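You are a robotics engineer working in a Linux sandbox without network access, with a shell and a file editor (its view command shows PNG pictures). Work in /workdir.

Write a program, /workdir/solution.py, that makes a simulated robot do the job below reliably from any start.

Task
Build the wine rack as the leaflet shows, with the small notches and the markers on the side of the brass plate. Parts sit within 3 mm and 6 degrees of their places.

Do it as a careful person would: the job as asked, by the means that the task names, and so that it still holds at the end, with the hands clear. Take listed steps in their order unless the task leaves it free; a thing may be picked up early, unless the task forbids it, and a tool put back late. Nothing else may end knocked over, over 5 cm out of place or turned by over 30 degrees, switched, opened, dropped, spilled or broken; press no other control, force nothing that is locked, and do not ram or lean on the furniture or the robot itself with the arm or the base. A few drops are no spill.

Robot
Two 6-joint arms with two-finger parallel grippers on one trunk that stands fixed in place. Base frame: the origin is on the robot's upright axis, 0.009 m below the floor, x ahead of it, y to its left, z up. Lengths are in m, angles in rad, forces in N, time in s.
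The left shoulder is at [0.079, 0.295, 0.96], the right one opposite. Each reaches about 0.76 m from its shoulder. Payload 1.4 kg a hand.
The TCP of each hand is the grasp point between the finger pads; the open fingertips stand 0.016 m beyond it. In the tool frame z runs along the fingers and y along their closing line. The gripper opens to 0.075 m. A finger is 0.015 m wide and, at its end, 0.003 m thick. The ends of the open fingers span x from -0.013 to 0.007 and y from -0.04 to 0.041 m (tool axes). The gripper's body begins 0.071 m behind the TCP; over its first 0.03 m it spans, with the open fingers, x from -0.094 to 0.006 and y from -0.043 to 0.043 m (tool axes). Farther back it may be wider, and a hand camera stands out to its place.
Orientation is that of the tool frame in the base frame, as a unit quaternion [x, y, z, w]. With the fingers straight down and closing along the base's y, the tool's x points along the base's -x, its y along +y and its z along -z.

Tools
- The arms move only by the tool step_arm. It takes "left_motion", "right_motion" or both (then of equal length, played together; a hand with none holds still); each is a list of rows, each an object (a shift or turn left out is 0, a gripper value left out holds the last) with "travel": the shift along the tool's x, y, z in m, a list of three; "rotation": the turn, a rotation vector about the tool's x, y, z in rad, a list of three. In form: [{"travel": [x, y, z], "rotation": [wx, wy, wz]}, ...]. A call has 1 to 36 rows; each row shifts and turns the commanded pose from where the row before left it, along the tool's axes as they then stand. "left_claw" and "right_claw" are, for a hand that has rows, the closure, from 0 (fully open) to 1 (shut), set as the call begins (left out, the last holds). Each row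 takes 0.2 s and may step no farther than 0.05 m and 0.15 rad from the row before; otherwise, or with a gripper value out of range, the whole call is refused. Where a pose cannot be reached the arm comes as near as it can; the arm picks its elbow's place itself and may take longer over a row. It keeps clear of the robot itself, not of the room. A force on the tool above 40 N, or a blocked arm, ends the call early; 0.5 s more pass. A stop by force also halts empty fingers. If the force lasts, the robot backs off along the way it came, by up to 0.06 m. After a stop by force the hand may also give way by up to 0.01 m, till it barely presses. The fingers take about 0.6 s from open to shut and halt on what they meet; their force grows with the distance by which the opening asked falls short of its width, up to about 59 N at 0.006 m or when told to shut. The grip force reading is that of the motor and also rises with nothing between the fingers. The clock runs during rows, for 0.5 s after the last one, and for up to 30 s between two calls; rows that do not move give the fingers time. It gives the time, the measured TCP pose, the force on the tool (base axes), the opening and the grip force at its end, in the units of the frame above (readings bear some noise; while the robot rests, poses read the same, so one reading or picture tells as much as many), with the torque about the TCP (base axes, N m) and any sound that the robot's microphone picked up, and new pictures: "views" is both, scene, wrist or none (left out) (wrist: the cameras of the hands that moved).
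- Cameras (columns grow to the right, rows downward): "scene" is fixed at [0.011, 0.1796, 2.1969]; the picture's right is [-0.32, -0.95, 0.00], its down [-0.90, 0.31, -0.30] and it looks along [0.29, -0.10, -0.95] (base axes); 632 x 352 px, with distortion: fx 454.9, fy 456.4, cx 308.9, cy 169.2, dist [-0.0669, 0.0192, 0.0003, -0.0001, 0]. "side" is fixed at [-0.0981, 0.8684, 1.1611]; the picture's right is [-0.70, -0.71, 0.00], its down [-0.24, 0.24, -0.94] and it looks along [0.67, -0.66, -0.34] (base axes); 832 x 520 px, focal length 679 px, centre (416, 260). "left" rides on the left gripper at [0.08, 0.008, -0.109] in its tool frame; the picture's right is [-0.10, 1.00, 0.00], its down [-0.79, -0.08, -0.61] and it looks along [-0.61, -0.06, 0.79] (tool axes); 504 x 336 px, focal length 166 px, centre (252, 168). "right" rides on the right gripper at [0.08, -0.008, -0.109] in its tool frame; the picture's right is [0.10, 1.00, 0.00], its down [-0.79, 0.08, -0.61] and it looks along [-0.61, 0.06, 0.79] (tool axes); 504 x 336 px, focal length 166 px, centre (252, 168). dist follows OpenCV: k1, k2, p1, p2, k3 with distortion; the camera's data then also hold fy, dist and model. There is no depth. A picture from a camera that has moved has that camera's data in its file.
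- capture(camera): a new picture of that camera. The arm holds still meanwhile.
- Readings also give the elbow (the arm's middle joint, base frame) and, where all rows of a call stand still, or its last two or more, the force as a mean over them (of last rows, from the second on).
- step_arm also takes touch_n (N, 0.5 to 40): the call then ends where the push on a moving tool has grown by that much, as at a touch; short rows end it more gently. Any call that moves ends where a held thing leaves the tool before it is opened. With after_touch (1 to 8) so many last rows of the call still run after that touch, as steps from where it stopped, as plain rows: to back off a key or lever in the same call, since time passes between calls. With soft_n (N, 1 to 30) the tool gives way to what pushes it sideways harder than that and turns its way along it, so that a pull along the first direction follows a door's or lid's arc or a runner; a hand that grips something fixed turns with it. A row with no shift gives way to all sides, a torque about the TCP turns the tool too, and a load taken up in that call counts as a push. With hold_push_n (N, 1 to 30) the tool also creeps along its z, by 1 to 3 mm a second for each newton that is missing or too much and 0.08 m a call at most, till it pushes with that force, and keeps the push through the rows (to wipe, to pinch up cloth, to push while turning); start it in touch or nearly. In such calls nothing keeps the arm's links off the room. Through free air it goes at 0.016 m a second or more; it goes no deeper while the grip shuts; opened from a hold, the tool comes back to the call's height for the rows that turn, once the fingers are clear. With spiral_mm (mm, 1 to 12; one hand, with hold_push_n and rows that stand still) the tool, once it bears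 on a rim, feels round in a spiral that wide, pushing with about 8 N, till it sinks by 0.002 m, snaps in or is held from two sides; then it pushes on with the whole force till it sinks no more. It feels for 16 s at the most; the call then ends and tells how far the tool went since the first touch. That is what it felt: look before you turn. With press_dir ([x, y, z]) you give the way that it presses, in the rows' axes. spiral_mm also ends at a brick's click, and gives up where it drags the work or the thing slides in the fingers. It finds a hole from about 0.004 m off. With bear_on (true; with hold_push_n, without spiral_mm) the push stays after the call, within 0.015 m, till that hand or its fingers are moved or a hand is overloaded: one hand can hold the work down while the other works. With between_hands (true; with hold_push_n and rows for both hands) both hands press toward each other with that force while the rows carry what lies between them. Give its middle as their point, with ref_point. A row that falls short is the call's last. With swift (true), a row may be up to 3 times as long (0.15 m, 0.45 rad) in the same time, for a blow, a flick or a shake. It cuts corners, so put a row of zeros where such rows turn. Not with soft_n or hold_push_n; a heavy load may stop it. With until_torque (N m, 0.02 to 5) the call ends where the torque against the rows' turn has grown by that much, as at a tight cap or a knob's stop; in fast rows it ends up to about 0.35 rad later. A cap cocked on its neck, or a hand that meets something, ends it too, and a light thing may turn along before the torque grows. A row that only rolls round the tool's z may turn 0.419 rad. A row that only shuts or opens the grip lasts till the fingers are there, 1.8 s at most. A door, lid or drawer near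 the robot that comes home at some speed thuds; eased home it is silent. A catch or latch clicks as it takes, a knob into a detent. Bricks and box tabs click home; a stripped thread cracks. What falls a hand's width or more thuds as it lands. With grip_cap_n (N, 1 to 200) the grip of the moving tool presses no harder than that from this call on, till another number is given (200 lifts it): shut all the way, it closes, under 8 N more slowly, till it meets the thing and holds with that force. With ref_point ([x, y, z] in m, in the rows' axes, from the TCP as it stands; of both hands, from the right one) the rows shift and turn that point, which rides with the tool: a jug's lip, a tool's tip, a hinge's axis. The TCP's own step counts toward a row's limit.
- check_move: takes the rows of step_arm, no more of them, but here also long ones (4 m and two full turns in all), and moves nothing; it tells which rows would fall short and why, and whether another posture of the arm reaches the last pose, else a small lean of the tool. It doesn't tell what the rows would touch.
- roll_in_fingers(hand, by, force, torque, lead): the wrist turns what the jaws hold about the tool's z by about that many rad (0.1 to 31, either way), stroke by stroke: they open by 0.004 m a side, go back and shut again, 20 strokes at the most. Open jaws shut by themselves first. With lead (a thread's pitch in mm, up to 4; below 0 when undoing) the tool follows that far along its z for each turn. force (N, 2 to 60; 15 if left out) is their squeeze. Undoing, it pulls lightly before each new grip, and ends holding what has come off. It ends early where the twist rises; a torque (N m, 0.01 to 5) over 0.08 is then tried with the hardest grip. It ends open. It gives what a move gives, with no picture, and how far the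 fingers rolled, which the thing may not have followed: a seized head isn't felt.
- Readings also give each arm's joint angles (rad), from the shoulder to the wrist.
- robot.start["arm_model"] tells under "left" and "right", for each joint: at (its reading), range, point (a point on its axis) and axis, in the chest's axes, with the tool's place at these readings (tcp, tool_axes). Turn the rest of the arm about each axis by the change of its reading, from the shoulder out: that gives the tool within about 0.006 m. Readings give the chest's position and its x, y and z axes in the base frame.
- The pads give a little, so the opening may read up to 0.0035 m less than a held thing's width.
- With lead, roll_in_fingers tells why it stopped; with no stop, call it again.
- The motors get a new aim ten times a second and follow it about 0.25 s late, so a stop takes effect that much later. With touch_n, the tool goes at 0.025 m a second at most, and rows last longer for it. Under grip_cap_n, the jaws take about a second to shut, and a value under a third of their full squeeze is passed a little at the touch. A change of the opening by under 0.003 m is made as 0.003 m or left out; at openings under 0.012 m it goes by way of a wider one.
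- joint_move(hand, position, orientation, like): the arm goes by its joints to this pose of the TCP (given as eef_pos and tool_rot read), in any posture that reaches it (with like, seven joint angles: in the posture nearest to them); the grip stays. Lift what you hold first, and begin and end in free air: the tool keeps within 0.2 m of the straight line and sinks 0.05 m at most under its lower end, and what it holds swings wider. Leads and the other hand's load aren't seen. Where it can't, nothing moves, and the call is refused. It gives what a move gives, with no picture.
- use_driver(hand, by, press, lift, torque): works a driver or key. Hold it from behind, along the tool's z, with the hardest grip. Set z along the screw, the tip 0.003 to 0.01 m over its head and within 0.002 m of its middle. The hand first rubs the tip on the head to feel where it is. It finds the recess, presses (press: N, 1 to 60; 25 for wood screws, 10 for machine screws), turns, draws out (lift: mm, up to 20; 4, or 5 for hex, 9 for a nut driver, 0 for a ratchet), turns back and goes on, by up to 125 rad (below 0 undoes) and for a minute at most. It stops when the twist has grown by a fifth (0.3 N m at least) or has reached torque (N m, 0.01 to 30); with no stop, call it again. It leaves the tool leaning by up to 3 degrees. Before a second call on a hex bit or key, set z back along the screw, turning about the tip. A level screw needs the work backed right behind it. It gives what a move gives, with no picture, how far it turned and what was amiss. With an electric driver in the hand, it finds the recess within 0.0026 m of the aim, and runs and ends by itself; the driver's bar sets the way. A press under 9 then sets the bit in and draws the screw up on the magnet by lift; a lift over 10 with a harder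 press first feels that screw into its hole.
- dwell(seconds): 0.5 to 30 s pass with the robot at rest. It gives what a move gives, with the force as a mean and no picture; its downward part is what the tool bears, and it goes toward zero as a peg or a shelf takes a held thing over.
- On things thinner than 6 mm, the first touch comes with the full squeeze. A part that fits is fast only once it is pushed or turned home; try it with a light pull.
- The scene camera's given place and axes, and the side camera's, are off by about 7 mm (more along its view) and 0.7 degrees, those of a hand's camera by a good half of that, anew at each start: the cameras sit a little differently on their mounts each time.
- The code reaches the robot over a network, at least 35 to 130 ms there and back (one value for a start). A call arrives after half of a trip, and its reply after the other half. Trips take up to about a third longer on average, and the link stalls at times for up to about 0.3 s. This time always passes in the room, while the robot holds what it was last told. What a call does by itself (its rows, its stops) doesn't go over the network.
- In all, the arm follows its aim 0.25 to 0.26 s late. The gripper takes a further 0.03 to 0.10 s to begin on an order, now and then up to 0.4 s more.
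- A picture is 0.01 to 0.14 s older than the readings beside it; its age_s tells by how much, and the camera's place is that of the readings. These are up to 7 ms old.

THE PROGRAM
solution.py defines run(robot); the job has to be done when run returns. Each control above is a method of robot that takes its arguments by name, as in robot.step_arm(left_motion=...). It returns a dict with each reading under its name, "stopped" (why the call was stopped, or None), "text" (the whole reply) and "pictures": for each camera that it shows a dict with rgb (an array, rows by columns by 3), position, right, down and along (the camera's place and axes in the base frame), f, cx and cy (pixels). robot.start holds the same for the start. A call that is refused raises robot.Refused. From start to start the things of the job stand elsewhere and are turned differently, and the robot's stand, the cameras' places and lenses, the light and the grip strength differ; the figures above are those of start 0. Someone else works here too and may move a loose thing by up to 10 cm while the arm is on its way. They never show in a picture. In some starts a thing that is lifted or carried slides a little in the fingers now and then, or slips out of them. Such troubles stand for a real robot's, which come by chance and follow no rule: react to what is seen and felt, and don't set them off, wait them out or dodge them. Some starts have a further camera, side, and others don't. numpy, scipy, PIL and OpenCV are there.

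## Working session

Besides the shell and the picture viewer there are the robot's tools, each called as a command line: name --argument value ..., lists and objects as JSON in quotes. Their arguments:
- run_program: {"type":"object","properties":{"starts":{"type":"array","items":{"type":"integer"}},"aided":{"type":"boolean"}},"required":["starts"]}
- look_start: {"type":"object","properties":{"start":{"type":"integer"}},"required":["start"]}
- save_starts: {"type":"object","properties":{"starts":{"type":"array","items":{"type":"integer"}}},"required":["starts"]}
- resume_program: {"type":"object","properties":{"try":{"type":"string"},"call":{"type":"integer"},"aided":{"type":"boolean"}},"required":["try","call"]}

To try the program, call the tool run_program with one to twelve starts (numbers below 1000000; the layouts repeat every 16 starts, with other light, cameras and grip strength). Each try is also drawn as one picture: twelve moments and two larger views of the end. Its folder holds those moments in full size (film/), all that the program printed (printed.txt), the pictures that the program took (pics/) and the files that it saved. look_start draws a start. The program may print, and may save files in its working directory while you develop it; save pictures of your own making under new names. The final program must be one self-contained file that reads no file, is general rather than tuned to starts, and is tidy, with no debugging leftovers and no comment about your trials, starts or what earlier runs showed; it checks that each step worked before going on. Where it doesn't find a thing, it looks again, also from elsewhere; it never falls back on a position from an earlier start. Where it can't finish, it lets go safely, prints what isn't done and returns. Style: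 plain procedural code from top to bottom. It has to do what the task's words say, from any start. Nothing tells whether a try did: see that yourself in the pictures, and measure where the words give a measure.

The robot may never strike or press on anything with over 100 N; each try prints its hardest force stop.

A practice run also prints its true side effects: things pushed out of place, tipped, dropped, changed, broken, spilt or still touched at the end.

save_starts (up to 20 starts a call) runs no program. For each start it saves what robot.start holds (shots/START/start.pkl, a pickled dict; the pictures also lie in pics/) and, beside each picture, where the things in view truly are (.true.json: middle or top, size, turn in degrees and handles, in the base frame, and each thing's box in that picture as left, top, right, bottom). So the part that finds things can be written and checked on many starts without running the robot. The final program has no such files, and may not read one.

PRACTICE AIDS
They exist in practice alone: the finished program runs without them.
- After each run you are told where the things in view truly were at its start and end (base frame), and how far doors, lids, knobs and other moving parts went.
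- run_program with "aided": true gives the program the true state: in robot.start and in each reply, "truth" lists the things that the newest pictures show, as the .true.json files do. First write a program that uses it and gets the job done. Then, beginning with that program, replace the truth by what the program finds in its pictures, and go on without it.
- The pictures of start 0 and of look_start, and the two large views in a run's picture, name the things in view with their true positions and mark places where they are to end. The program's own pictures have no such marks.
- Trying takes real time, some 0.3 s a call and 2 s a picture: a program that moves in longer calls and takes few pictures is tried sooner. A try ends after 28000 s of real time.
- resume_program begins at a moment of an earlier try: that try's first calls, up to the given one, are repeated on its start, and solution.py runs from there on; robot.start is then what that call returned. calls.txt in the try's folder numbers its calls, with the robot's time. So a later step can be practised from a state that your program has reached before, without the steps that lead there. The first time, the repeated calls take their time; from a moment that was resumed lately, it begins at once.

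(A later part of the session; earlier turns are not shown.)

```bash
cd /workdir && cat src/a_core.py src/b_shapes.py src/z_debug.py
```

```text
"""Builds the wine rack.

The program finds the parts by fitting their outlines to the pictures, and learns the errors of
the arms from the same fits. It slides the base to where both arms reach every peg, then mounts
the parts in the leaflet's order, looking before and after each grasp and each insertion.
Poses are 4 x 4 matrices; small motions are six numbers, a shift and then a rotation vector.
"""
from types import SimpleNamespace as Bag

import cv2
import numpy as np
from numpy.linalg import inv, norm
from scipy.linalg import block_diag
from scipy.spatial.transform import Rotation

world = Bag()

# ---------------------------------------------------------------- poses

X, Y, Z = np.eye(3)


def unit(v):
    return v / (norm(v, axis=-1, keepdims=True) + 1e-12)


def pose(shift=(0, 0, 0), rotation=(0, 0, 0)):
    shift, rotation = np.broadcast_arrays(np.asarray(shift, float), np.asarray(rotation, float))
    result = np.zeros(shift.shape[:-1] + (4, 4))
    matrices = Rotation.from_rotvec(rotation.reshape(-1, 3).copy()).as_matrix()
    result[..., :3, :3] = matrices.reshape(shift.shape + (3,))
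    result[..., :3, 3] = shift
    result[..., 3, 3] = 1
    return result


def turn(axis, angle):
    """Poses turned about the axis with that number."""
    i, j = (axis + 1) % 3, (axis + 2) % 3
    result = np.zeros(np.shape(angle) + (4, 4))
    result[..., axis, axis] = result[..., 3, 3] = 1
    result[..., i, i] = result[..., j, j] = np.cos(angle)
    result[..., j, i] = np.sin(angle)
    result[..., i, j] = -result[..., j, i]
    return result


def from_six(six):
    return pose(six[..., :3], six[..., 3:])


def to_six(frame):
    return np.concatenate([frame[..., :3, 3], Rotation.from_matrix(frame[..., :3, :3]).as_rotvec()], -1)


def carry(frame, points):
    """Points of a frame, or of many frames, in the outer axes."""
    return points @ np.swapaxes(frame[..., :3, :3], -1, -2) + frame[..., None, :3, 3]


def raised(frame, height):
    return pose(np.multiply.outer(height, Z)) @ frame


def heading(frame):
    return np.arctan2(frame[..., 1, 0], frame[..., 0, 0])


def blend(first, last, shares):
    return first @ from_six(np.outer(shares, to_six(inv(first) @ last)))


def adjoint(frame):
    """Turns a small motion in a frame's own axes into one about the outer origin."""
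    result = np.kron(np.eye(2), frame[:3, :3])
    result[:3, 3:] = np.cross(frame[:3, 3], frame[:3, :3].T).T
    return result


def lattice(*axes):
    return np.stack(np.meshgrid(*axes, indexing='ij'), -1).reshape(-1, len(axes)).astype(float)


# ---------------------------------------------------------------- the arms' kinematics

LINKS = pose([[0, 0, 0], [.02, 0, 0], [0, 0, .264], [.245, 0, .06], [0, 0, -.074], [0, 0, 0]])
AXES = (2, 1, 1, 1, 0, 2)
TOOL = pose([-.044, 0, -.1663], np.pi * Y)
LOWEST = np.array([-2.5, -1.5, -1.5, -3.08, -1.5, -2.03])
HIGHEST = np.array([2.5, 2., 1.45, -.06, 1.5, 2.03])
MASSES = ((1, 1.47, (0, 0, .13)), (2, .98, (.12, 0, .055)), (3, .47, (.05, 0, -.06)),
          (4, .4, (0, 0, -.003)), (5, .7, (-.003, 0, -.08)))
FRICTION_BAND = np.array([.006, .018, .014, .009, .011, .009])
TREMOR = np.array([.0185, .054, -.042, .034, .038, -.036])
STIFFNESS = np.array([80, 80, 80, 10, 10, 10.])
FULL_OPENING = .075


def chain(root, angles):
    """The frames of the six links and of the tool."""
    frames = [root]
    for joint, axis in enumerate(AXES):
        frames.append(frames[-1] @ LINKS[joint] @ turn(axis, angles[..., joint]))
    return frames[1:] + [frames[-1] @ TOOL]


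def jacobian(frames, point):
    axes = np.array([frame[:3, axis] for frame, axis in zip(frames, AXES)])
    levers = point - np.array([frame[:3, 3] for frame in frames[:6]])
    return np.vstack([np.cross(axes, levers).T, axes.T])


def angles_for(root, tool):
    """Joint angles for tool poses, and by how much the arm stays short of full stretch."""
    wrist = inv(root) @ tool @ inv(TOOL)
    swing = np.arctan2(wrist[..., 1, 3], wrist[..., 0, 3])
    wrist = turn(2, -swing) @ wrist
    pitch = np.arctan2(wrist[..., 0, 2], wrist[..., 2, 2])
    bend = -np.arcsin(np.clip(wrist[..., 1, 2], -1, 1))
    roll = np.arctan2(wrist[..., 1, 0], wrist[..., 1, 1])
    out = wrist[..., 0, 3] - LINKS[1, 0, 3] - LINKS[4, 2, 3] * np.sin(pitch)
    up = wrist[..., 2, 3] - LINKS[4, 2, 3] * np.cos(pitch)
    upper, fore, span = norm(LINKS[2, :3, 3]), norm(LINKS[3, :3, 3]), np.hypot(out, up)
    fold = np.arccos(np.clip((span ** 2 - upper ** 2 - fore ** 2) / (2 * upper * fore), -1, 1))
    shoulder = np.arctan2(out, up) - np.arctan2(fore * np.sin(fold), upper + fore * np.cos(fold))
    elbow = fold - np.arctan2(LINKS[3, 0, 3], LINKS[3, 2, 3])
    return np.stack([swing, shoulder, elbow, pitch - shoulder - elbow, bend, roll], -1), upper + fore - span


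def weight_torques(angles):
    frames = chain(np.eye(4), angles)
    torques = np.zeros(6)
    for link, mass, middle in MASSES:
        torques[:link + 1] -= 9.8 * mass * jacobian(frames, carry(frames[link], np.array(middle))[0])[2, :link + 1]
    return torques


def motor_angles(arm, reply):
    """The motors' angles that agree best with the joint, tool and elbow readings."""
    read = np.array(reply[arm.name + '_joint angles'])[[0, 1, 3, 4, 5, 6]]
    angles = (read - np.pi / 2 * np.array([0, 0, 1, 1, 1, 0])) * [-arm.side, 1, 1, 1, arm.side, arm.side]
    frames = chain(arm.shoulder, angles)
    tip, elbow = frames[6][:3, 3], frames[2][:3, 3]
    twist = Rotation.from_quat(reply[arm.name + '_tool_rot']) * Rotation.from_matrix(frames[6][:3, :3].T)
    slopes = np.vstack([np.eye(6), jacobian(frames, tip), jacobian(frames, elbow)[:3] * [1, 1, 0, 0, 0, 0]])
    gaps = np.r_[np.zeros(6), reply[arm.name + '_eef_pos'] - tip, twist.as_rotvec(), reply[arm.name + '_elbow'] - elbow]
    noise = np.repeat([6e-4, 6e-4, 1.5e-4, 1e-3, 2e-4], 3)
    return angles + np.linalg.lstsq(slopes / noise[:, None], gaps / noise, rcond=None)[0]


def posture(arm, bearing, reach, height, tilt, bend=0, roll=0):
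    """Joint angles for a tool pose given about the shoulder, in degrees, mirrored for the right arm."""
    bearing, bend, roll = arm.side * np.radians([bearing, bend, roll])
    tool = (turn(2, bearing) @ pose([reach, 0, height]) @ turn(1, -np.radians(tilt))
            @ turn(0, bend) @ turn(2, roll) @ turn(1, np.pi))
    return angles_for(np.eye(4), tool)[0]


# ---------------------------------------------------------------- shapes of the things and of the robot

OTHER, TABLE, OAK, DOWEL, WALNUT, BLACK, RED, GREEN, BLUE, PAPER = range(10)
MARKERS = {'red marker': RED, 'green marker': GREEN, 'blue marker': BLUE}
RAILS = {'neck rail': (.0167, .012), 'bottle rail': (.04, .02)}
PEG_X, PEG_Y, PEG_RADIUS, PEG_HEIGHT = .108, .08, .006, .014
BASE_HEIGHT, RAIL_HEIGHT, POST_HEIGHT, BAR_HEIGHT, MARKER_HEIGHT, MARKER_ROOF = .022, .04, .058, .018, .029, .003
EDGE_STEP = .003
CORNERS = lattice((-1, 1), (-1, 1), (0,))
BOX_FACES = np.vstack([np.eye(3), -np.eye(3)])


def new_shape():
    """Convex solids hide things, edges and tubes are matched to pictures, blocks are kept clear of."""
    return Bag(solids=[], edges=[], tubes=[], blocks=[])


def add_edge(shape, start, end, face, other_face, colour, step):
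    count = max(1, round(norm(end - start) / step))
    for share in (np.arange(count) + .5) / count:
        shape.edges.append(np.r_[start + share * (end - start), (end - start) / count, face, other_face, colour])


def add_prism(shape, profile, half_width, colour, step=EDGE_STEP):
    """A body with a flat foot, from its anticlockwise profile in x and z."""
    points = np.insert(np.array(profile, float), 1, 0, axis=1)
    following = np.roll(points, -1, 0)
    faces = np.cross(Y, unit(following - points))
    for start, end, face, last_face in zip(points, following, faces, np.roll(faces, 1, 0)):
        for side in (-Y, Y):
            add_edge(shape, start + half_width * side, end + half_width * side, face, side, colour, step)
        if face @ last_face < .85:
            add_edge(shape, start - half_width * Y, start + half_width * Y, face, last_face, colour, step)
        if face[2] > .01:
            limits = np.array([start[0], -end[0], half_width, half_width, 0, face @ start])
            shape.solids.append((np.array([X, -X, Y, -Y, -Z, face]), limits, colour))


def add_beam(shape, length, width, height, colour, top=()):
    foot = .0009
    add_prism(shape, [(-length / 2, foot), (length / 2, foot), (length / 2, height), *top, (-length / 2, height)],
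              width / 2, colour)
    shape.blocks.append((pose(height / 2 * Z), (length / 2, width / 2, height / 2, 0)))


def add_tube(shape, foot, height, radius, chamfer, colour):
    count = 16 if chamfer else 24
    out = turn(2, np.arange(count) * 2 * np.pi / count)[:, :3, 0]
    up, slope, rim = np.tile(Z, (count, 1)), unit(out + Z), foot + (height - chamfer) * Z
    rings = [(foot, radius, out, -up), (rim, radius, out, slope if chamfer else up)]
    if chamfer:
        rings.append((foot + height * Z, radius - chamfer, slope, up))
    for middle, size, face, other_face in rings:
        along = np.cross(Z, out) * 2 * np.pi * size / count
        shape.edges += list(np.c_[middle + size * out, along, face, other_face, np.full(count, colour)])
    limits = np.r_[out @ foot + radius * np.cos(np.pi / count), slope @ rim + radius / 2 ** .5, foot[2] + height, -foot[2]]
    shape.solids.append((np.vstack([out, slope, Z, -Z]), limits, colour))
    for level in np.arange(EDGE_STEP / 2, height - chamfer, EDGE_STEP):
        shape.tubes.append(np.r_[foot + level * Z, radius, colour])
    shape.blocks.append((pose(foot + height / 2 * Z), (0, 0, height / 2, radius)))


def make_shape(kind):
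    shape, pegs = new_shape(), []
    if kind == 'base':
        add_beam(shape, .2587, .1987, BASE_HEIGHT - .0006, WALNUT)
        pegs = CORNERS * [PEG_X, PEG_Y, 0] + BASE_HEIGHT * Z
    elif kind in RAILS:
        radius, depth = RAILS[kind]
        arc = np.linspace(1, -1, 11) * np.arccos(1 - depth / radius)
        notches = [(middle + radius * np.sin(angle), RAIL_HEIGHT - depth + radius * (1 - np.cos(angle)))
                   for middle in (.046, -.046) for angle in arc]
        add_beam(shape, .24, .024, RAIL_HEIGHT, OAK, notches)
        pegs = lattice((-PEG_X, PEG_X), (0,), (RAIL_HEIGHT,))
    elif kind == 'post':
        add_tube(shape, 0 * Z, POST_HEIGHT, .0119, 0, BLACK)
        pegs = [POST_HEIGHT * Z]
    elif kind == 'top bar':
        add_beam(shape, .184, .024, BAR_HEIGHT, WALNUT)
    elif kind in MARKERS:
        add_beam(shape, .0356, .0305, MARKER_HEIGHT, MARKERS[kind])
        shape.edges = [edge for edge in shape.edges if edge[2] > .001 or edge[4] == 0]
        walls = [(.0152, -.0122, 0), (-.0122, .0152, 0), (.0152, .0152, MARKER_ROOF - MARKER_HEIGHT)]
        shape.solids = [(BOX_FACES, np.array([.0178, left, MARKER_HEIGHT, .0178, right, foot]), MARKERS[kind])
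                        for left, right, foot in walls]
    else:
        add_prism(shape, [(-.077, .003), (.077, .26), (.074, .265)], .206, PAPER, .015)
        shape.blocks = [(pose(.133 * Z, .535 * Y), (.003, .21, .156, 0)), (pose(), (.09, .21, .003, 0))]
    for peg in pegs:
        add_tube(shape, peg, PEG_HEIGHT, PEG_RADIUS, .0013, DOWEL)
    shape.edges, shape.tubes = np.array(shape.edges), np.reshape(shape.tubes, (-1, 5))
    shape.low, shape.high = shape.edges[:, :3].min(0) * [1, 1, 0], shape.edges[:, :3].max(0)
    shape.middle, shape.colour = (shape.low + shape.high) / 2, shape.solids[0][2]
    points = world.random.uniform(shape.low, shape.high, (400, 3))
    within = [(points @ faces.T < limits).all(1) for faces, limits, colour in shape.solids if colour == shape.colour]
    shape.inside = points[np.any(within, 0)][:60]
    if kind == 'leaflet':
        shape.inside = shape.middle + .94 * (shape.edges[::3, :3] - shape.middle)
    shape.balls = np.vstack([shape.edges[::4, :4] * [1, 1, 1, 0], shape.tubes[4:-4:4, :4]])
    return shape


def strut(start, end, radius, count):
    return np.c_[np.linspace(start, end, count), np.broadcast_to(radius, count)]


FINGER = [np.vstack([strut((.003, .0015, .0145), (.0015, .005, -.012), np.linspace(.002, .005, 5), 5),
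                     strut((-.008, .0015, .0145), (-.03, .005, -.012), np.linspace(.002, .005, 5), 5),
                     strut((-.001, .008, -.023), (-.005, .0115, -.05), np.linspace(.008, .012, 3), 3),
                     strut((-.04, .008, -.023), (-.058, .0115, -.05), np.linspace(.008, .012, 3), 3),
                     strut((-.01, .004, -.005), (-.03, .0115, -.05), np.linspace(.004, .012, 4), 4)]),
          strut((-.005, .0115, -.062), (-.083, .0115, -.064), .013, 4)]
HAND = [lattice(np.linspace(-.08, -.006, 4), np.linspace(-.033, .033, 4), (-.076,), (.016,)),
        strut((-.044, 0, -.11), (-.044, 0, -.19), .033, 3),
        np.vstack([strut((0, 0, -.125), (.06, 0, -.125), .008, 4), (.089, 0, -.121, .024)])]
LIMBS = [(1, strut((0, 0, 0), (0, 0, .264), .05, 4)), (2, strut((.03, 0, .055), (.245, 0, .06), .04, 5)),
         (3, strut((.065, 0, -.074), (.03, 0, -.02), .04, 2))]
SHELF = (pose([0, 0, .778]), (.165, .45, .1, 0))
TRUNK = [strut((-.02, -.08, 1.52), (-.02, .08, 1.52), .11, 3), strut((-.05, 0, .87), (-.05, 0, 1.5), .05, 5),
         lattice((-.155, 0, .1, .155), np.linspace(-.44, .44, 9), (.8, .866), (.012,))]


def hand_balls(opening):
    """Balls, as centre and radius in the tool's axes, for each convex piece of the hand."""
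    return [(piece + [0, opening / 2, 0, 0]) * [1, side, 1, 1] for side in (1, -1) for piece in FINGER] + HAND


def carry_balls(frame, balls):
    centres = carry(frame, balls[:, :3])
    return np.concatenate([centres, np.broadcast_to(balls[:, 3:], centres.shape[:-1] + (1,))], -1)


def arm_balls(frames, opening):
    return ([carry_balls(frames[link], piece) for link, piece in LIMBS]
            + [carry_balls(frames[6], piece) for piece in hand_balls(opening)])


import pickle, time as _time
cv2.setNumThreads(1)
np.set_printoptions(precision=3, suppress=True, linewidth=170)
DBG = Bag(lines=[], loud=False, pics=[], n=0, draw=False)
def debug(*a):
    s = ' '.join(f'{x:.4g}' if isinstance(x, (float, np.floating)) else str(x.round(1) if a[0] in ('above', 'nodded', 'eased', 'pressed', 'MOUNTED') and isinstance(x, np.ndarray) else x) for x in a)
    DBG.lines.append(f'[{DBG.n}] ' + s)
    if DBG.loud: print(s)
    if hasattr(DBG, 'log'): DBG.log.write(DBG.lines[-1] + '\n')
def tag(t): return t.kind.split()[0][:4] + str([i for i, x in enumerate(world.things) if x is t][0])
def drawn(view, z=2):
    up_to_date([view])
    im = view.image.clip(0, 255).astype(np.uint8)[..., ::-1].copy()
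    e = cv2.morphologyEx(view.hidden.astype(np.uint8), cv2.MORPH_GRADIENT, np.ones((2, 2), np.uint8)) > 0
    im[e] = (0, 255, 255)
    im = cv2.resize(im, None, fx=z, fy=z, interpolation=cv2.INTER_CUBIC)
    if found_things():
        o = outline(view, found_things())
        for u, s in zip(o.pixels, o.rim): cv2.circle(im, tuple(np.round(((u + .5) * z - .5) * 16).astype(int).tolist()), 8, (0, 255, 0) if s else (255, 0, 255), -1, cv2.LINE_AA, 4)
    if world.table.edge is not None:
        f, h = world.table.edge; f = where(world.table) @ f; f[2, 3] = 0; c = carry(f, CORNERS[[0, 1, 3, 2, 0]] * [*h, 0]) + table_height() * Z
        for a, b in zip(c, c[1:]):
            for u in project(view, np.linspace(a, b, 60)): cv2.circle(im, tuple(np.clip(u * z, -99, 9999).astype(int).tolist()), 1, (0, 0, 255), -1)
    return im
def debug_observe(view, things, attempt, odds, doubts, wrong):
    if wrong.any(): debug('  doubt', attempt, [f'{tag(t)} o{o:.0f} s{t.shown:.0f} m{t.match:.2f} t{t.tinted:.2f}' for t, o, w in zip(things, odds, wrong) if w])
import os, json, traceback
DBG.resumed = False; DBG.turns = 100; DBG.truth = None; DBG.files = True; DBG.stamp = _time.time()
def debug_start(robot):
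    cfg = json.load(open('/workdir/cfg.json')) if os.path.exists('/workdir/cfg.json') else {}
    print('cfg', cfg, os.getcwd(), os.cpu_count())
    DBG.turns = cfg.get('turns', 100); DBG.log = open('log.txt', 'w', buffering=1); DBG.calls = open('calls.pkl', 'wb')
    def wrap(name):
        def call(**kw):
            reply = getattr(robot, name)(**kw); DBG.n += 1
            if reply.get('truth'): DBG.truth = reply['truth']
            if 'sound' in reply['text'].lower() or 'heard' in reply['text']: debug('SOUND', [l for l in reply['text'].split('\n') if 'sound' in l.lower() or 'heard' in l])
            pickle.dump((DBG.n, name, {k: v for k, v in kw.items() if 'motion' not in k}, [a.command for a in world.arms], {k: v for k, v in reply.items() if k != 'pictures'}), DBG.calls); DBG.calls.flush()
            return reply
        return call
    proxy = Bag(start=robot.start, Refused=robot.Refused, **{n: wrap(n) for n in ('step_arm', 'capture', 'dwell')})
    if robot.start['time_s'] > 0:
        w = pickle.load(open(cfg['state'], 'rb')); vars(world).update(w); world.robot = proxy; DBG.resumed = True; DBG.n = w['n']; exec(cfg.get('exec', ''))
    return proxy
def debug_dump(name, *more):
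    w = dict(vars(world), robot=None, n=DBG.n)
    pickle.dump((w, *more) if more else w, open(name, 'wb'))
def debug_save():
    debug('STATE', f'real {_time.time() - DBG.stamp:.0f}s cpu {_time.process_time():.0f}s')
    if DBG.files: debug_dump(f'state{DBG.n:04d}.pkl')
def debug_before(view):
    debug_dump(f'look{DBG.n:04d}.pkl', view.camera, view.image.astype(np.uint8), view.focal, view.centre)
def debug_after(view):
    cv2.imwrite(f'look{DBG.n:04d}.jpg', drawn(view), [cv2.IMWRITE_JPEG_QUALITY, 88])
    for a in world.arms:
        p = held_by(a)
        if p: debug('   held', tag(p), f's{p.shown:.0f} m{p.match:.2f} t{p.tinted:.2f}', np.round(1000 * p.local[:3, 3], 1), np.round(p.local[:3, 2], 3))
```

```bash
cd /workdir && cat src/c_estimate.py src/d_vision.py
```

```text
# ---------------------------------------------------------------- what is known, and how well
#
# One Kalman filter holds all poses. Each node has a pose in its parent's axes and six numbers of
# error. An arm has its joints' offsets, their give under weight and their passing play instead.

ARM_SPREAD = np.array([[.008, .008, .008, .055, .035, .045], [1e-5, .0005, .0005, .003, .003, .001],
                       [.003, .002, .002, .003, .003, .003]])
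ARM_GIVE = [0, .0008, .0001, .008, .004, 0]
KINDS = (['base', 'leaflet'] + 3 * ['neck rail'] + 3 * ['bottle rail'] + 2 * ['top bar'] + 8 * ['post']
         + list(MARKERS))


def add_node(parent, local, spread, **more):
    start = sum(len(node.spread) for node in world.nodes)
    node = Bag(parent=parent, local=local, spread=np.ravel(spread), span=slice(start, start + np.size(spread)), **more)
    world.nodes.append(node)
    return node


def camera_pose(picture):
    axes = np.array([picture['right'], picture['down'], picture['along']]).T
    return pose(picture['position'], Rotation.from_matrix(axes).as_rotvec())


def set_up(robot):
    vars(world).clear()
    vars(world).update(robot=robot, random=np.random.default_rng(0), nodes=[], arms=[], cameras={}, placed=False)
    pictures = robot.start['pictures']
    world.table = add_node(None, pose(.74 * Z), [.03, .03, .015, 0, 0, .02], edge=None)
    world.cameras['scene'] = add_node(None, camera_pose(pictures['scene']), [.007, .007, .015, .012, .012, .012])
    for name, side in (('left', 1), ('right', -1)):
        shoulder = pose([.06, .3 * side, .96])
        root = add_node(None, shoulder @ turn(1, -.015), [.005, .003, .003, .006, .008, .002])
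        arm = add_node(root, np.array([np.zeros(6), ARM_GIVE, np.zeros(6)]), ARM_SPREAD,
                       name=name, side=side, shoulder=shoulder, opening=FULL_OPENING, sag=np.zeros(6))
        arm.angles = arm.command = motor_angles(arm, robot.start)
        mounting = inv(chain(shoulder, arm.angles)[6]) @ camera_pose(pictures[name])
        world.arms.append(arm)
        world.cameras[name] = add_node(arm, mounting, [.0035] * 3 + [.006] * 3)
    world.shapes = {kind: make_shape(kind) for kind in dict.fromkeys(KINDS)}
    world.things = [add_node(world.table, pose(), np.zeros(6), kind=kind, shape=world.shapes[kind], found=False,
                             slot=None, misses=0, failures=0, shown=0, amiss=False) for kind in KINDS]
    world.base, world.parts = world.things[0], world.things[2:]
    world.slots, world.reserved = rack_slots(), blocks_of([])
    forget_certainty()


def forget_certainty():
    spread = np.diag(np.concatenate([node.spread for node in world.nodes]))
    for arm in world.arms:
        spread[arm.parent.span.start, arm.span.start + 3] = .24 * ARM_SPREAD[0, 3]  # the wrist errs about the TCP
    world.covariance = spread @ spread.T


def is_arm(node):
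    return any(node is arm for arm in world.arms)


def angle_errors(arm, angles):
    return arm.local[0] + arm.local[1] * weight_torques(angles) + arm.local[2]


def true_angles(arm):
    return arm.angles + angle_errors(arm, arm.angles)


def link_frames(arm):
    return chain(arm.parent.local, true_angles(arm))


def where(node):
    if node is None:
        return np.eye(4)
    return link_frames(node)[6] if is_arm(node) else where(node.parent) @ node.local


def slopes_of(node):
    """How the filter's errors move a node, as a small motion about the origin."""
    if node is None:
        return np.zeros((6, len(world.covariance)))
    slopes = slopes_of(node.parent)
    if is_arm(node):
        joints = jacobian(link_frames(node), np.zeros(3))
        slopes[:, node.span] = np.hstack([joints, joints * weight_torques(node.angles), joints])
    else:
        slopes[:, node.span] = adjoint(where(node))
    return slopes


def correct(errors):
    for node in world.nodes:
        error = errors[node.span]
        node.local = node.local + error.reshape(3, 6) if is_arm(node) else node.local @ from_six(error)


def take_readings(reply):
    for arm in world.arms:
        angles = motor_angles(arm, reply)
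        moved = norm(angles - arm.angles)
        arm.angles, arm.opening = angles, reply[arm.name + '_width']
        kept = (.85 if moved > .002 else .98) * np.exp(-moved / .4)
        play = slice(arm.span.stop - 6, arm.span.stop)
        arm.local = arm.local * [[1], [1], [kept]]
        world.covariance[play] *= kept
        world.covariance[:, play] *= kept
        world.covariance[play, play] += (1 - kept ** 2) * np.diag(ARM_SPREAD[2] ** 2)


def attach(thing, parent):
    """From now on the thing moves with another parent."""
    change = np.eye(len(world.covariance))
    change[thing.span] = inv(adjoint(where(thing))) @ (slopes_of(thing) - slopes_of(parent))
    world.covariance = change @ world.covariance @ change.T
    thing.local, thing.parent = inv(where(parent)) @ where(thing), parent


def in_own_axes(thing, frame, spread):
    """The covariance of motions that have this spread in the axes of a frame."""
    slopes = adjoint(inv(where(thing)) @ frame) * spread
    return slopes @ slopes.T


def disturbance(thing):
    """The covariance of a knock or a slide, for a thing on the table, on the rack or in a hand."""
    if is_arm(thing.parent):
        return in_own_axes(thing, where(thing.parent), [.004, .0005, .004, .01, .1, .01])
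    if thing.parent is world.base:
        slide = .005 if thing.kind in MARKERS else .001
        return np.diag(np.square([slide, .001, .003, .02, .03, .005]))
    spin = .004 / max(.015, thing.shape.high[0])
    return in_own_axes(thing, pose(where(thing)[:3, 3]), [.005, .005, .0001, .001, .001, spin])


def loosen(thing, share=1):
    world.covariance[thing.span, thing.span] += share ** 2 * disturbance(thing)


def assume(thing, parent, frame, share):
    """Forgets where a thing was and puts it at a pose, within a share of a disturbance."""
    thing.parent, thing.local, thing.found = parent, inv(where(parent)) @ frame, True
    world.covariance[thing.span] = world.covariance[:, thing.span] = 0
    loosen(thing, share)


def constrain(thing, wanted, frame, spread):
    """Takes in that a thing has the wanted pose on its parent, within a spread in the axes of a frame."""
    noise = in_own_axes(thing, frame, spread)
    gain = world.covariance[:, thing.span] @ inv(world.covariance[thing.span, thing.span] + noise)
    gap = adjoint(inv(where(thing)) @ frame) @ to_six(inv(frame) @ wanted @ inv(where(thing)) @ frame)
    world.covariance = world.covariance - gain @ world.covariance[thing.span]
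    correct(gain @ gap)


def found_things():
    return [thing for thing in world.things if thing.found]


def held_by(arm):
    return next((thing for thing in found_things() if thing.parent is arm), None)


# ---------------------------------------------------------------- pictures

# Colour, mean and spread of (red/green, blue/green, brightness) as logarithms against the table's,
# correlation of the first two, weight.
COLOURS = [(TABLE, (0, 0, 0), (.035, .032, .3), -.7, 1), (TABLE, (.03, -.03, -.7), (.05, .05, .3), -.7, .15),
           (OAK, (.43, -.56, -.2), (.06, .1, .45), -.8, 1), (DOWEL, (.33, -.43, .2), (.06, .1, .4), -.87, 1),
           (WALNUT, (.45, -.32, -.45), (.07, .06, .3), -.8, 1), (BLACK, (.16, -.12, -1.1), (.065, .06, .27), -.7, 1),
           (RED, (1, -.04, -.3), (.3, .05, .35), .7, 1), (RED, (.4, -.11, .45), (.15, .04, .25), 0, .2),
           (GREEN, (-.19, -.53, -.1), (.09, .13, .35), .85, 1), (BLUE, (-.17, .24, -.3), (.07, .06, .35), -.85, 1),
           (PAPER, (.19, -.21, .55), (.05, .05, .2), -.7, 1)]


def tints(image):
    logs = np.log(image + 8)
    return np.dstack([logs[..., 0] - logs[..., 1], logs[..., 2] - logs[..., 1], logs.mean(2)])


def make_view(name, picture):
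    image, focal = picture['rgb'], picture['f']
    centre = np.array([picture['cx'], picture['cy']]) - .5
    if 'dist' in picture:
        lens, ideal = (np.array([[focal, 0, centre[0]], [0, down, centre[1]], [0, 0, 1]])
                       for down in (picture['fy'], focal))
        image = cv2.undistort(image, lens, np.array(picture['dist'], float), None, ideal)
    camera = world.cameras[name]
    image = image.astype(np.float32)
    return Bag(camera=camera, frame=where(camera), image=image, light=(image / 100) ** 2.2, focal=focal,
               centre=centre, size=np.array(image.shape[1::-1]), colours=None)


def project(view, points):
    local = (points - view.frame[:3, 3]) @ view.frame[:3, :3]
    return local[..., :2] / np.maximum(local[..., 2:], 1e-4) * view.focal + view.centre


def pixel_index(view, pixels):
    """Rows and columns; what lies outside lands on the picture's rim, which counts as hidden."""
    return tuple(np.clip(pixels[..., axis] + .5, 0, view.size[axis] - 1).astype(int) for axis in (1, 0))


def balance_colours(views):
    """Learns how each camera shows the table, the bluest large surface in front of the robot."""
    spots = lattice(np.arange(.33, .7, .01), np.arange(-.4, .4, .01), (table_height(),))
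    for camera in world.cameras.values():
        samples = []
        for view in views:
            if view.camera is camera:
                pixels = project(view, spots)
                pixels = pixels[((pixels > 0) & (pixels < view.size)).all(1)]
                samples.append(tints(cv2.blur(view.image, (3, 3)))[pixel_index(view, pixels)])
        samples = np.vstack(samples)
        samples = samples[samples[:, 2] > np.percentile(samples[:, 2], 80) - .7]
        warmth = samples[:, 0] - samples[:, 1]
        camera.table_tint = np.median(samples[warmth < np.percentile(warmth, 8) + .1], 0)


def colour_chances(view):
    tint = tints(cv2.GaussianBlur(view.image, (0, 0), .5)) - view.camera.table_tint
    chances = np.zeros((PAPER + 1,) + tint.shape[:2], np.float32)
    chances[OTHER] = 3
    for colour, mean, spread, link, weight in COLOURS:
        red, blue, light = ((tint[..., i] - mean[i]) / spread[i] for i in range(3))
        distance = (red * red + blue * blue - 2 * link * red * blue) / (1 - link ** 2) + light * light
        chances[colour] += weight / np.prod(spread) / (1 - link ** 2) ** .5 * cv2.pow(1 + distance / 7, -5)
    chances /= chances.sum(0)
    chances[OAK], chances[DOWEL] = chances[OAK] + .7 * chances[DOWEL], chances[DOWEL] + .6 * chances[OAK]
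    return chances


def cover(view, mask, balls):
    """Paints the hull of some balls into a mask."""
    points = (balls[:, None, :3] + balls[:, None, 3:] * unit(lattice(*3 * [(-1, 0, 1)]))).reshape(-1, 3)
    points = points[(points - view.frame[:3, 3]) @ view.frame[:3, 2] > .015]
    if len(points):
        cv2.fillConvexPoly(mask, cv2.convexHull(np.round(project(view, points)).astype(np.int32)), 1)


def hidden_by_robot(view):
    mask = np.zeros(view.image.shape[:2], np.uint8)
    for piece in TRUNK:
        cover(view, mask, piece)
    for arm in world.arms:
        pieces = arm_balls(link_frames(arm), arm.opening)
        for piece in pieces[:-1] if view.camera.parent is arm else pieces:
            cover(view, mask, piece)
    mask[[0, -1]] = mask[:, [0, -1]] = 1
    return cv2.dilate(mask, np.ones((7, 7), np.uint8)) > 0


def table_height():
    return world.table.local[2, 3]


# ---------------------------------------------------------------- fitting outlines to a picture

def entry(faces, limits, origin, rays):
    """How far along each ray a convex solid begins."""
    slopes = faces @ rays.T + 1e-12
    crossings = (limits - faces @ origin)[:, None] / slopes
    enters, leaves = np.where(slopes < 0, crossings, 0).max(0), np.where(slopes > 0, crossings, np.inf).min(0)
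    return np.where(enters < leaves, enters, np.inf)


def cast(things, origin, rays):
    """How far along each ray the first thing lies, and its colour."""
    depths, colours = np.full(len(rays), np.inf), np.full(len(rays), OTHER)
    for thing in things:
        back = inv(where(thing))
        start, local = carry(back, origin)[0], rays @ back[:3, :3].T
        near = np.flatnonzero(entry(BOX_FACES, np.r_[thing.shape.high, -thing.shape.low] + 1e-4, start, local) < depths)
        for faces, limits, colour in thing.shape.solids if len(near) else ():
            depth = entry(faces, limits, start, local[near])
            first = depth < depths[near]
            depths[near[first]], colours[near[first]] = depth[first], colour
    return depths, colours


def edges_from(thing, eye):
    """Point, step, two face normals and colour of each piece of edge, with the sides of tubes as seen."""
    frame, tubes, edges = where(thing), thing.shape.tubes, [thing.shape.edges]
    toward = (carry(inv(frame), eye) - tubes[:, :3])[:, :2]
    for side in (-1, 1):
        angle = np.arctan2(*toward.T[::-1]) + side * np.arccos(np.minimum(tubes[:, 3] / norm(toward, axis=1), 1))
        out, before, after = (turn(2, angle + step)[:, :3, 0] for step in (0, -.1, .1))
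        edges.append(np.c_[tubes[:, :3] + tubes[:, 3:4] * out, 0 * out + EDGE_STEP * Z, before, after, tubes[:, 4]])
    edges = np.vstack(edges)
    vectors = edges[:, :12].reshape(-1, 4, 3) @ frame[:3, :3].T
    vectors[:, 0] += frame[:3, 3]
    return vectors, edges[:, 12].astype(int)


def outline(view, things):
    """The pieces of edge that a view should show."""
    eye = view.frame[:3, 3]
    edges, colours = zip(*[edges_from(thing, eye) for thing in things])
    owners = np.repeat(np.arange(len(things)), [len(colour) for colour in colours])
    edges, colours = np.concatenate(edges), np.concatenate(colours)
    facing = ((eye - edges[:, :1]) * edges[:, 2:]).sum(2) > 0
    keep = np.flatnonzero(facing.any(1) & ~view.hidden[pixel_index(view, project(view, edges[:, 0]))])
    lifted = edges[keep, 0] + 3e-4 * (edges[keep, 2:] * facing[keep, :, None]).sum(1)
    keep = keep[cast(found_things(), eye, lifted - eye)[0] > .995]
    points, steps, outward = edges[keep, 0], edges[keep, 1], edges[keep, 2:].sum(1)
    pixels = project(view, points)
    along = project(view, points + steps / 2) - project(view, points - steps / 2)
    normals = unit(along[:, ::-1] * [1, -1])
    normals[((project(view, points + 1e-4 * outward) - pixels) * normals).sum(1) < 0] *= -1
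    beside = np.c_[(pixels + 1.5 * normals - view.centre) / view.focal, np.ones(len(keep))] @ view.frame[:3, :3].T
    rim = ~facing[keep].all(1) & (cast(found_things(), eye, beside)[1] != colours[keep])
    local = (points - eye) @ view.frame[:3, :3]
    pull = np.c_[normals, -(normals * local[:, :2]).sum(1) / local[:, 2]] @ view.frame[:3, :3].T
    pull *= view.focal / local[:, 2:]
    return Bag(points=points, pixels=pixels, normals=normals, weights=np.minimum(norm(along, axis=1) / 3, 1),
               colours=colours[keep], owners=owners[keep], rim=rim, slopes=np.c_[pull, np.cross(points, pull)])


def edge_candidates(view, lines):
    """Offsets along each normal at which the picture changes most, and how clear the changes are."""
    if not len(lines.pixels):
        return np.zeros((2, 0, 22))
    offsets = np.arange(-6.5, 6.6, .5)
    pixels = lines.pixels[:, None] + offsets[:, None] * lines.normals[:, None]
    profile = sum(cv2.remap(view.light, (pixels + side * lines.normals[:, None, ::-1] * [1, -1]).astype(np.float32),
                            None, cv2.INTER_CUBIC, borderMode=cv2.BORDER_REPLICATE) for side in (-1, 0, 1)) / 3
    change = norm(profile[:, 3:] - profile[:, :-3] + profile[:, 2:-1] - profile[:, 1:-2], axis=2) / 2
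    before, here, after = change[:, :-2], change[:, 1:-1], change[:, 2:]
    peak = (here > before) & (here >= after)
    places = offsets[2:-3] + .25 + .25 * peak * (before - after) / np.minimum(before - 2 * here + after, -1e-9)
    contrast = here / (abs(profile[:, 2:-3] + profile[:, 3:-2]).mean(2) / 2 + .02) ** .55
    return places, peak * contrast ** 2 / (contrast ** 2 + .25 ** 2)


def nearest_edges(candidates, expected, tolerance):
    gaps = candidates[0] - expected[:, None]
    votes = candidates[1] * np.exp(-.5 * (gaps / tolerance) ** 2)
    total = votes.sum(1)
    return expected + (votes * gaps).sum(1) / (total + 1e-9), total / (total + .15)


def rough_motion(view, lines, covariance):
    """The small motion of an outline that best lays it round patches of its colours."""
    picks = world.random.choice(len(lines.rim), min(300, 2 * lines.rim.sum()),
                                p=lines.weights * lines.rim / (lines.weights @ lines.rim))
    points, normals, colours = lines.points[picks], lines.normals[picks], lines.colours[picks]
    pivot = pose(points.mean(0))
    covariance = inv(adjoint(pivot)) @ covariance @ inv(adjoint(pivot)).T + 1e-10 * np.eye(6)
    used, colours = np.unique(colours, return_inverse=True)
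    motions = world.random.multivariate_normal(np.zeros(6), covariance, 2000)
    motions[0] = 0
    for blur in (4, 3, 2.5, 2, 1.5, 1.2, 1):
        chances = np.array([cv2.GaussianBlur(view.colours[colour], (0, 0), blur) * ~view.hidden for colour in used])
        pixels = project(view, carry(pivot @ from_six(motions) @ inv(pivot), points))
        inner, outer = (chances[(colours, *pixel_index(view, pixels + side * (blur + .5) * normals))] for side in (-1, 1))
        scores = (inner - .8 * outer).mean(1)
        scores = scores / max(scores.max(), .1) - .004 * (motions @ inv(covariance) * motions).sum(1)
        best = motions[np.argsort(-scores)[:25]]
        scatter = world.random.multivariate_normal(np.zeros(6), .35 * np.cov(best.T) + 1e-4 * covariance, 700)
        motions = np.vstack([best[0], best[world.random.integers(25, size=700)] + scatter])
    return adjoint(pivot) @ motions[0]


def rough_fit(view, things):
    """Brings what is too uncertain for the edge fit near its place, the whole scene first."""
    errors, covariance = np.zeros(len(world.covariance)), world.covariance
    standing = [thing for thing in things if not is_arm(thing.parent)]
    groups = [standing] + [[thing] + [child for child in things if child.parent is thing] for thing in things]
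    lines = outline(view, things)
    for number, group in enumerate(groups):
        members = [index for index, thing in enumerate(things) if any(thing is member for member in group)]
        chosen = Bag(**{name: values[np.isin(lines.owners, members)] for name, values in vars(lines).items()})
        if chosen.weights @ chosen.rim < (8 if number else 40):
            continue
        leader = group[0] if number else min((things[index] for index in np.unique(chosen.owners)), key=own_spread)
        slopes = slopes_of(leader) - slopes_of(view.camera)
        spread = slopes @ covariance @ slopes.T
        blurred = np.percentile((chosen.slopes @ spread * chosen.slopes).sum(1), 80) ** .5 > 1.5
        motion = rough_motion(view, chosen, 2 * spread) if blurred else np.zeros(6)
        sharpness = 8 * chosen.slopes.T @ chosen.slopes / len(chosen.slopes)
        gain = covariance @ slopes.T @ np.linalg.solve(np.eye(6) + sharpness @ spread, sharpness)
        covariance = covariance - gain @ slopes @ covariance
        if blurred:
            errors += gain @ motion
            correct(gain @ motion)
            view.frame = where(view.camera)
            lines = outline(view, things)
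    return errors


def own_spread(thing):
    return np.diag(world.covariance)[thing.span][:3].sum() ** .5


def edge_information(lines, chosen, offsets, trust):
    """What one thing's edges say on its motion, less what small flaws of the picture could explain."""
    normals, pixels = lines.normals[chosen], lines.pixels[chosen] - lines.pixels[chosen].mean(0)
    pixels = pixels / (pixels.std() * 1.4 + 1)
    flaws = .15 * np.c_[normals, normals * pixels[:, :1], normals * pixels[:, 1:], 1.5 * lines.rim[chosen]]
    columns = np.c_[lines.slopes[chosen], offsets[chosen], flaws]
    sums = columns.T * (trust * lines.weights)[chosen] / .35 ** 2 @ columns
    sums = sums[:7, :7] - sums[:7, 7:] @ np.linalg.solve(sums[7:, 7:] + np.eye(7), sums[7:, :7])
    return sums[:6, :6], sums[:6, 6]


def fine_fit(view, things, errors):
    """Updates the filter from the edges, and tells for each thing how much likelier it is that it moved."""
    for tolerances in ((2.5, 2, 1.5, 1.2), (1, .8, .7)):
        lines = outline(view, things)
        seen = np.unique(lines.owners)
        if not len(seen):
            return np.zeros(len(things))
        candidates, expected = edge_candidates(view, lines), np.zeros(len(lines.owners))
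        slopes = (np.array([slopes_of(things[index]) for index in seen]) - slopes_of(view.camera)).reshape(-1, len(errors))
        cross = world.covariance @ slopes.T
        for tolerance in tolerances:
            offsets, trust = nearest_edges(candidates, expected, tolerance)
            blocks, pulls = zip(*[edge_information(lines, lines.owners == index, offsets, trust) for index in seen])
            sharpness = block_diag(*blocks)
            damping = inv(np.eye(len(slopes)) + sharpness @ slopes @ cross)
            surprise = damping @ (np.concatenate(pulls) + sharpness @ slopes @ errors)
            step = cross @ surprise - errors
            expected = (lines.slopes * (slopes @ step).reshape(-1, 6)[np.searchsorted(seen, lines.owners)]).sum(1)
        correct(step)
        errors, view.frame = errors + step, where(view.camera)
    weight = damping @ sharpness
    covariance = world.covariance - cross @ weight @ cross.T
    world.covariance = (covariance + covariance.T) / 2
    odds = []
    for thing in things:
        own, knock = slopes[:, thing.span], disturbance(thing)
        widened = np.eye(6) + knock @ own.T @ weight @ own
        odds.append((surprise @ own @ np.linalg.solve(widened, knock @ own.T @ surprise)
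                     - np.linalg.slogdet(widened)[1]) / 2)
    return np.array(odds)


def judge(view, things):
    """Notes for each thing how much of its outline should show, and how well edges and colours bear it out."""
    lines = outline(view, things)
    signs = np.array([edge_presence(view, lines),
                      view.colours[(lines.colours, *pixel_index(view, lines.pixels - 2.5 * lines.normals))]])
    for thing in things:
        members = [index for index, other in enumerate(things) if other is thing or other.parent is thing]
        weights = lines.weights * lines.rim * np.isin(lines.owners, members)
        thing.shown = weights.sum()
        thing.match, thing.tinted = signs @ weights / (thing.shown + 1e-9)
        thing.amiss = thing.shown > 10 and thing.match + .4 * thing.tinted < .62


def edge_presence(view, lines):
    places, clarity = edge_candidates(view, lines)
    return (clarity * np.exp(-places ** 2 / 1.5)).max(1)


def observe(view):
    """Takes a view into the filter. Things that do not fit are taken as moved and sought nearby."""
    view.frame = where(view.camera)
    view.hidden = hidden_by_robot(view)
    if view.colours is None:
        view.colours = colour_chances(view)
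    things = [thing for thing in found_things() if thing.kind != 'leaflet']
    for thing in things:
        loosen(thing, .03)
    poses, covariance = [node.local for node in world.nodes], world.covariance
    doubts, needed = np.zeros(len(things), int), np.zeros(len(things))
    for attempt in range(4):
        for node, local in zip(world.nodes, poses):
            node.local = local
        world.covariance, view.frame = covariance.copy(), where(view.camera)
        for thing, doubt in zip(things, doubts):
            loosen(thing, (0, 1, 3, 0)[doubt])
        fitted = [thing for thing, doubt in zip(things, doubts) if doubt < 3]
        if not fitted:
            break
        odds = np.zeros(len(things))
        odds[doubts < 3] = fine_fit(view, fitted, rough_fit(view, fitted))
        judge(view, things)
        matches, amiss = np.array([thing.match for thing in things]), np.array([thing.amiss for thing in things])
        needed = np.where(doubts > 0, needed, np.where(amiss, np.maximum(matches + .2, .62), matches - .05))
        moved = (doubts == 0) & (odds > max(8, odds.max() / 2))
        wrong = (moved | amiss | (matches < needed)) & (doubts < 3)
        debug_observe(view, things, attempt, odds, doubts, wrong)  #D
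        if not wrong.any():
            break
        doubts += wrong
    view.from_table = inv(where(world.table)) @ view.frame
```

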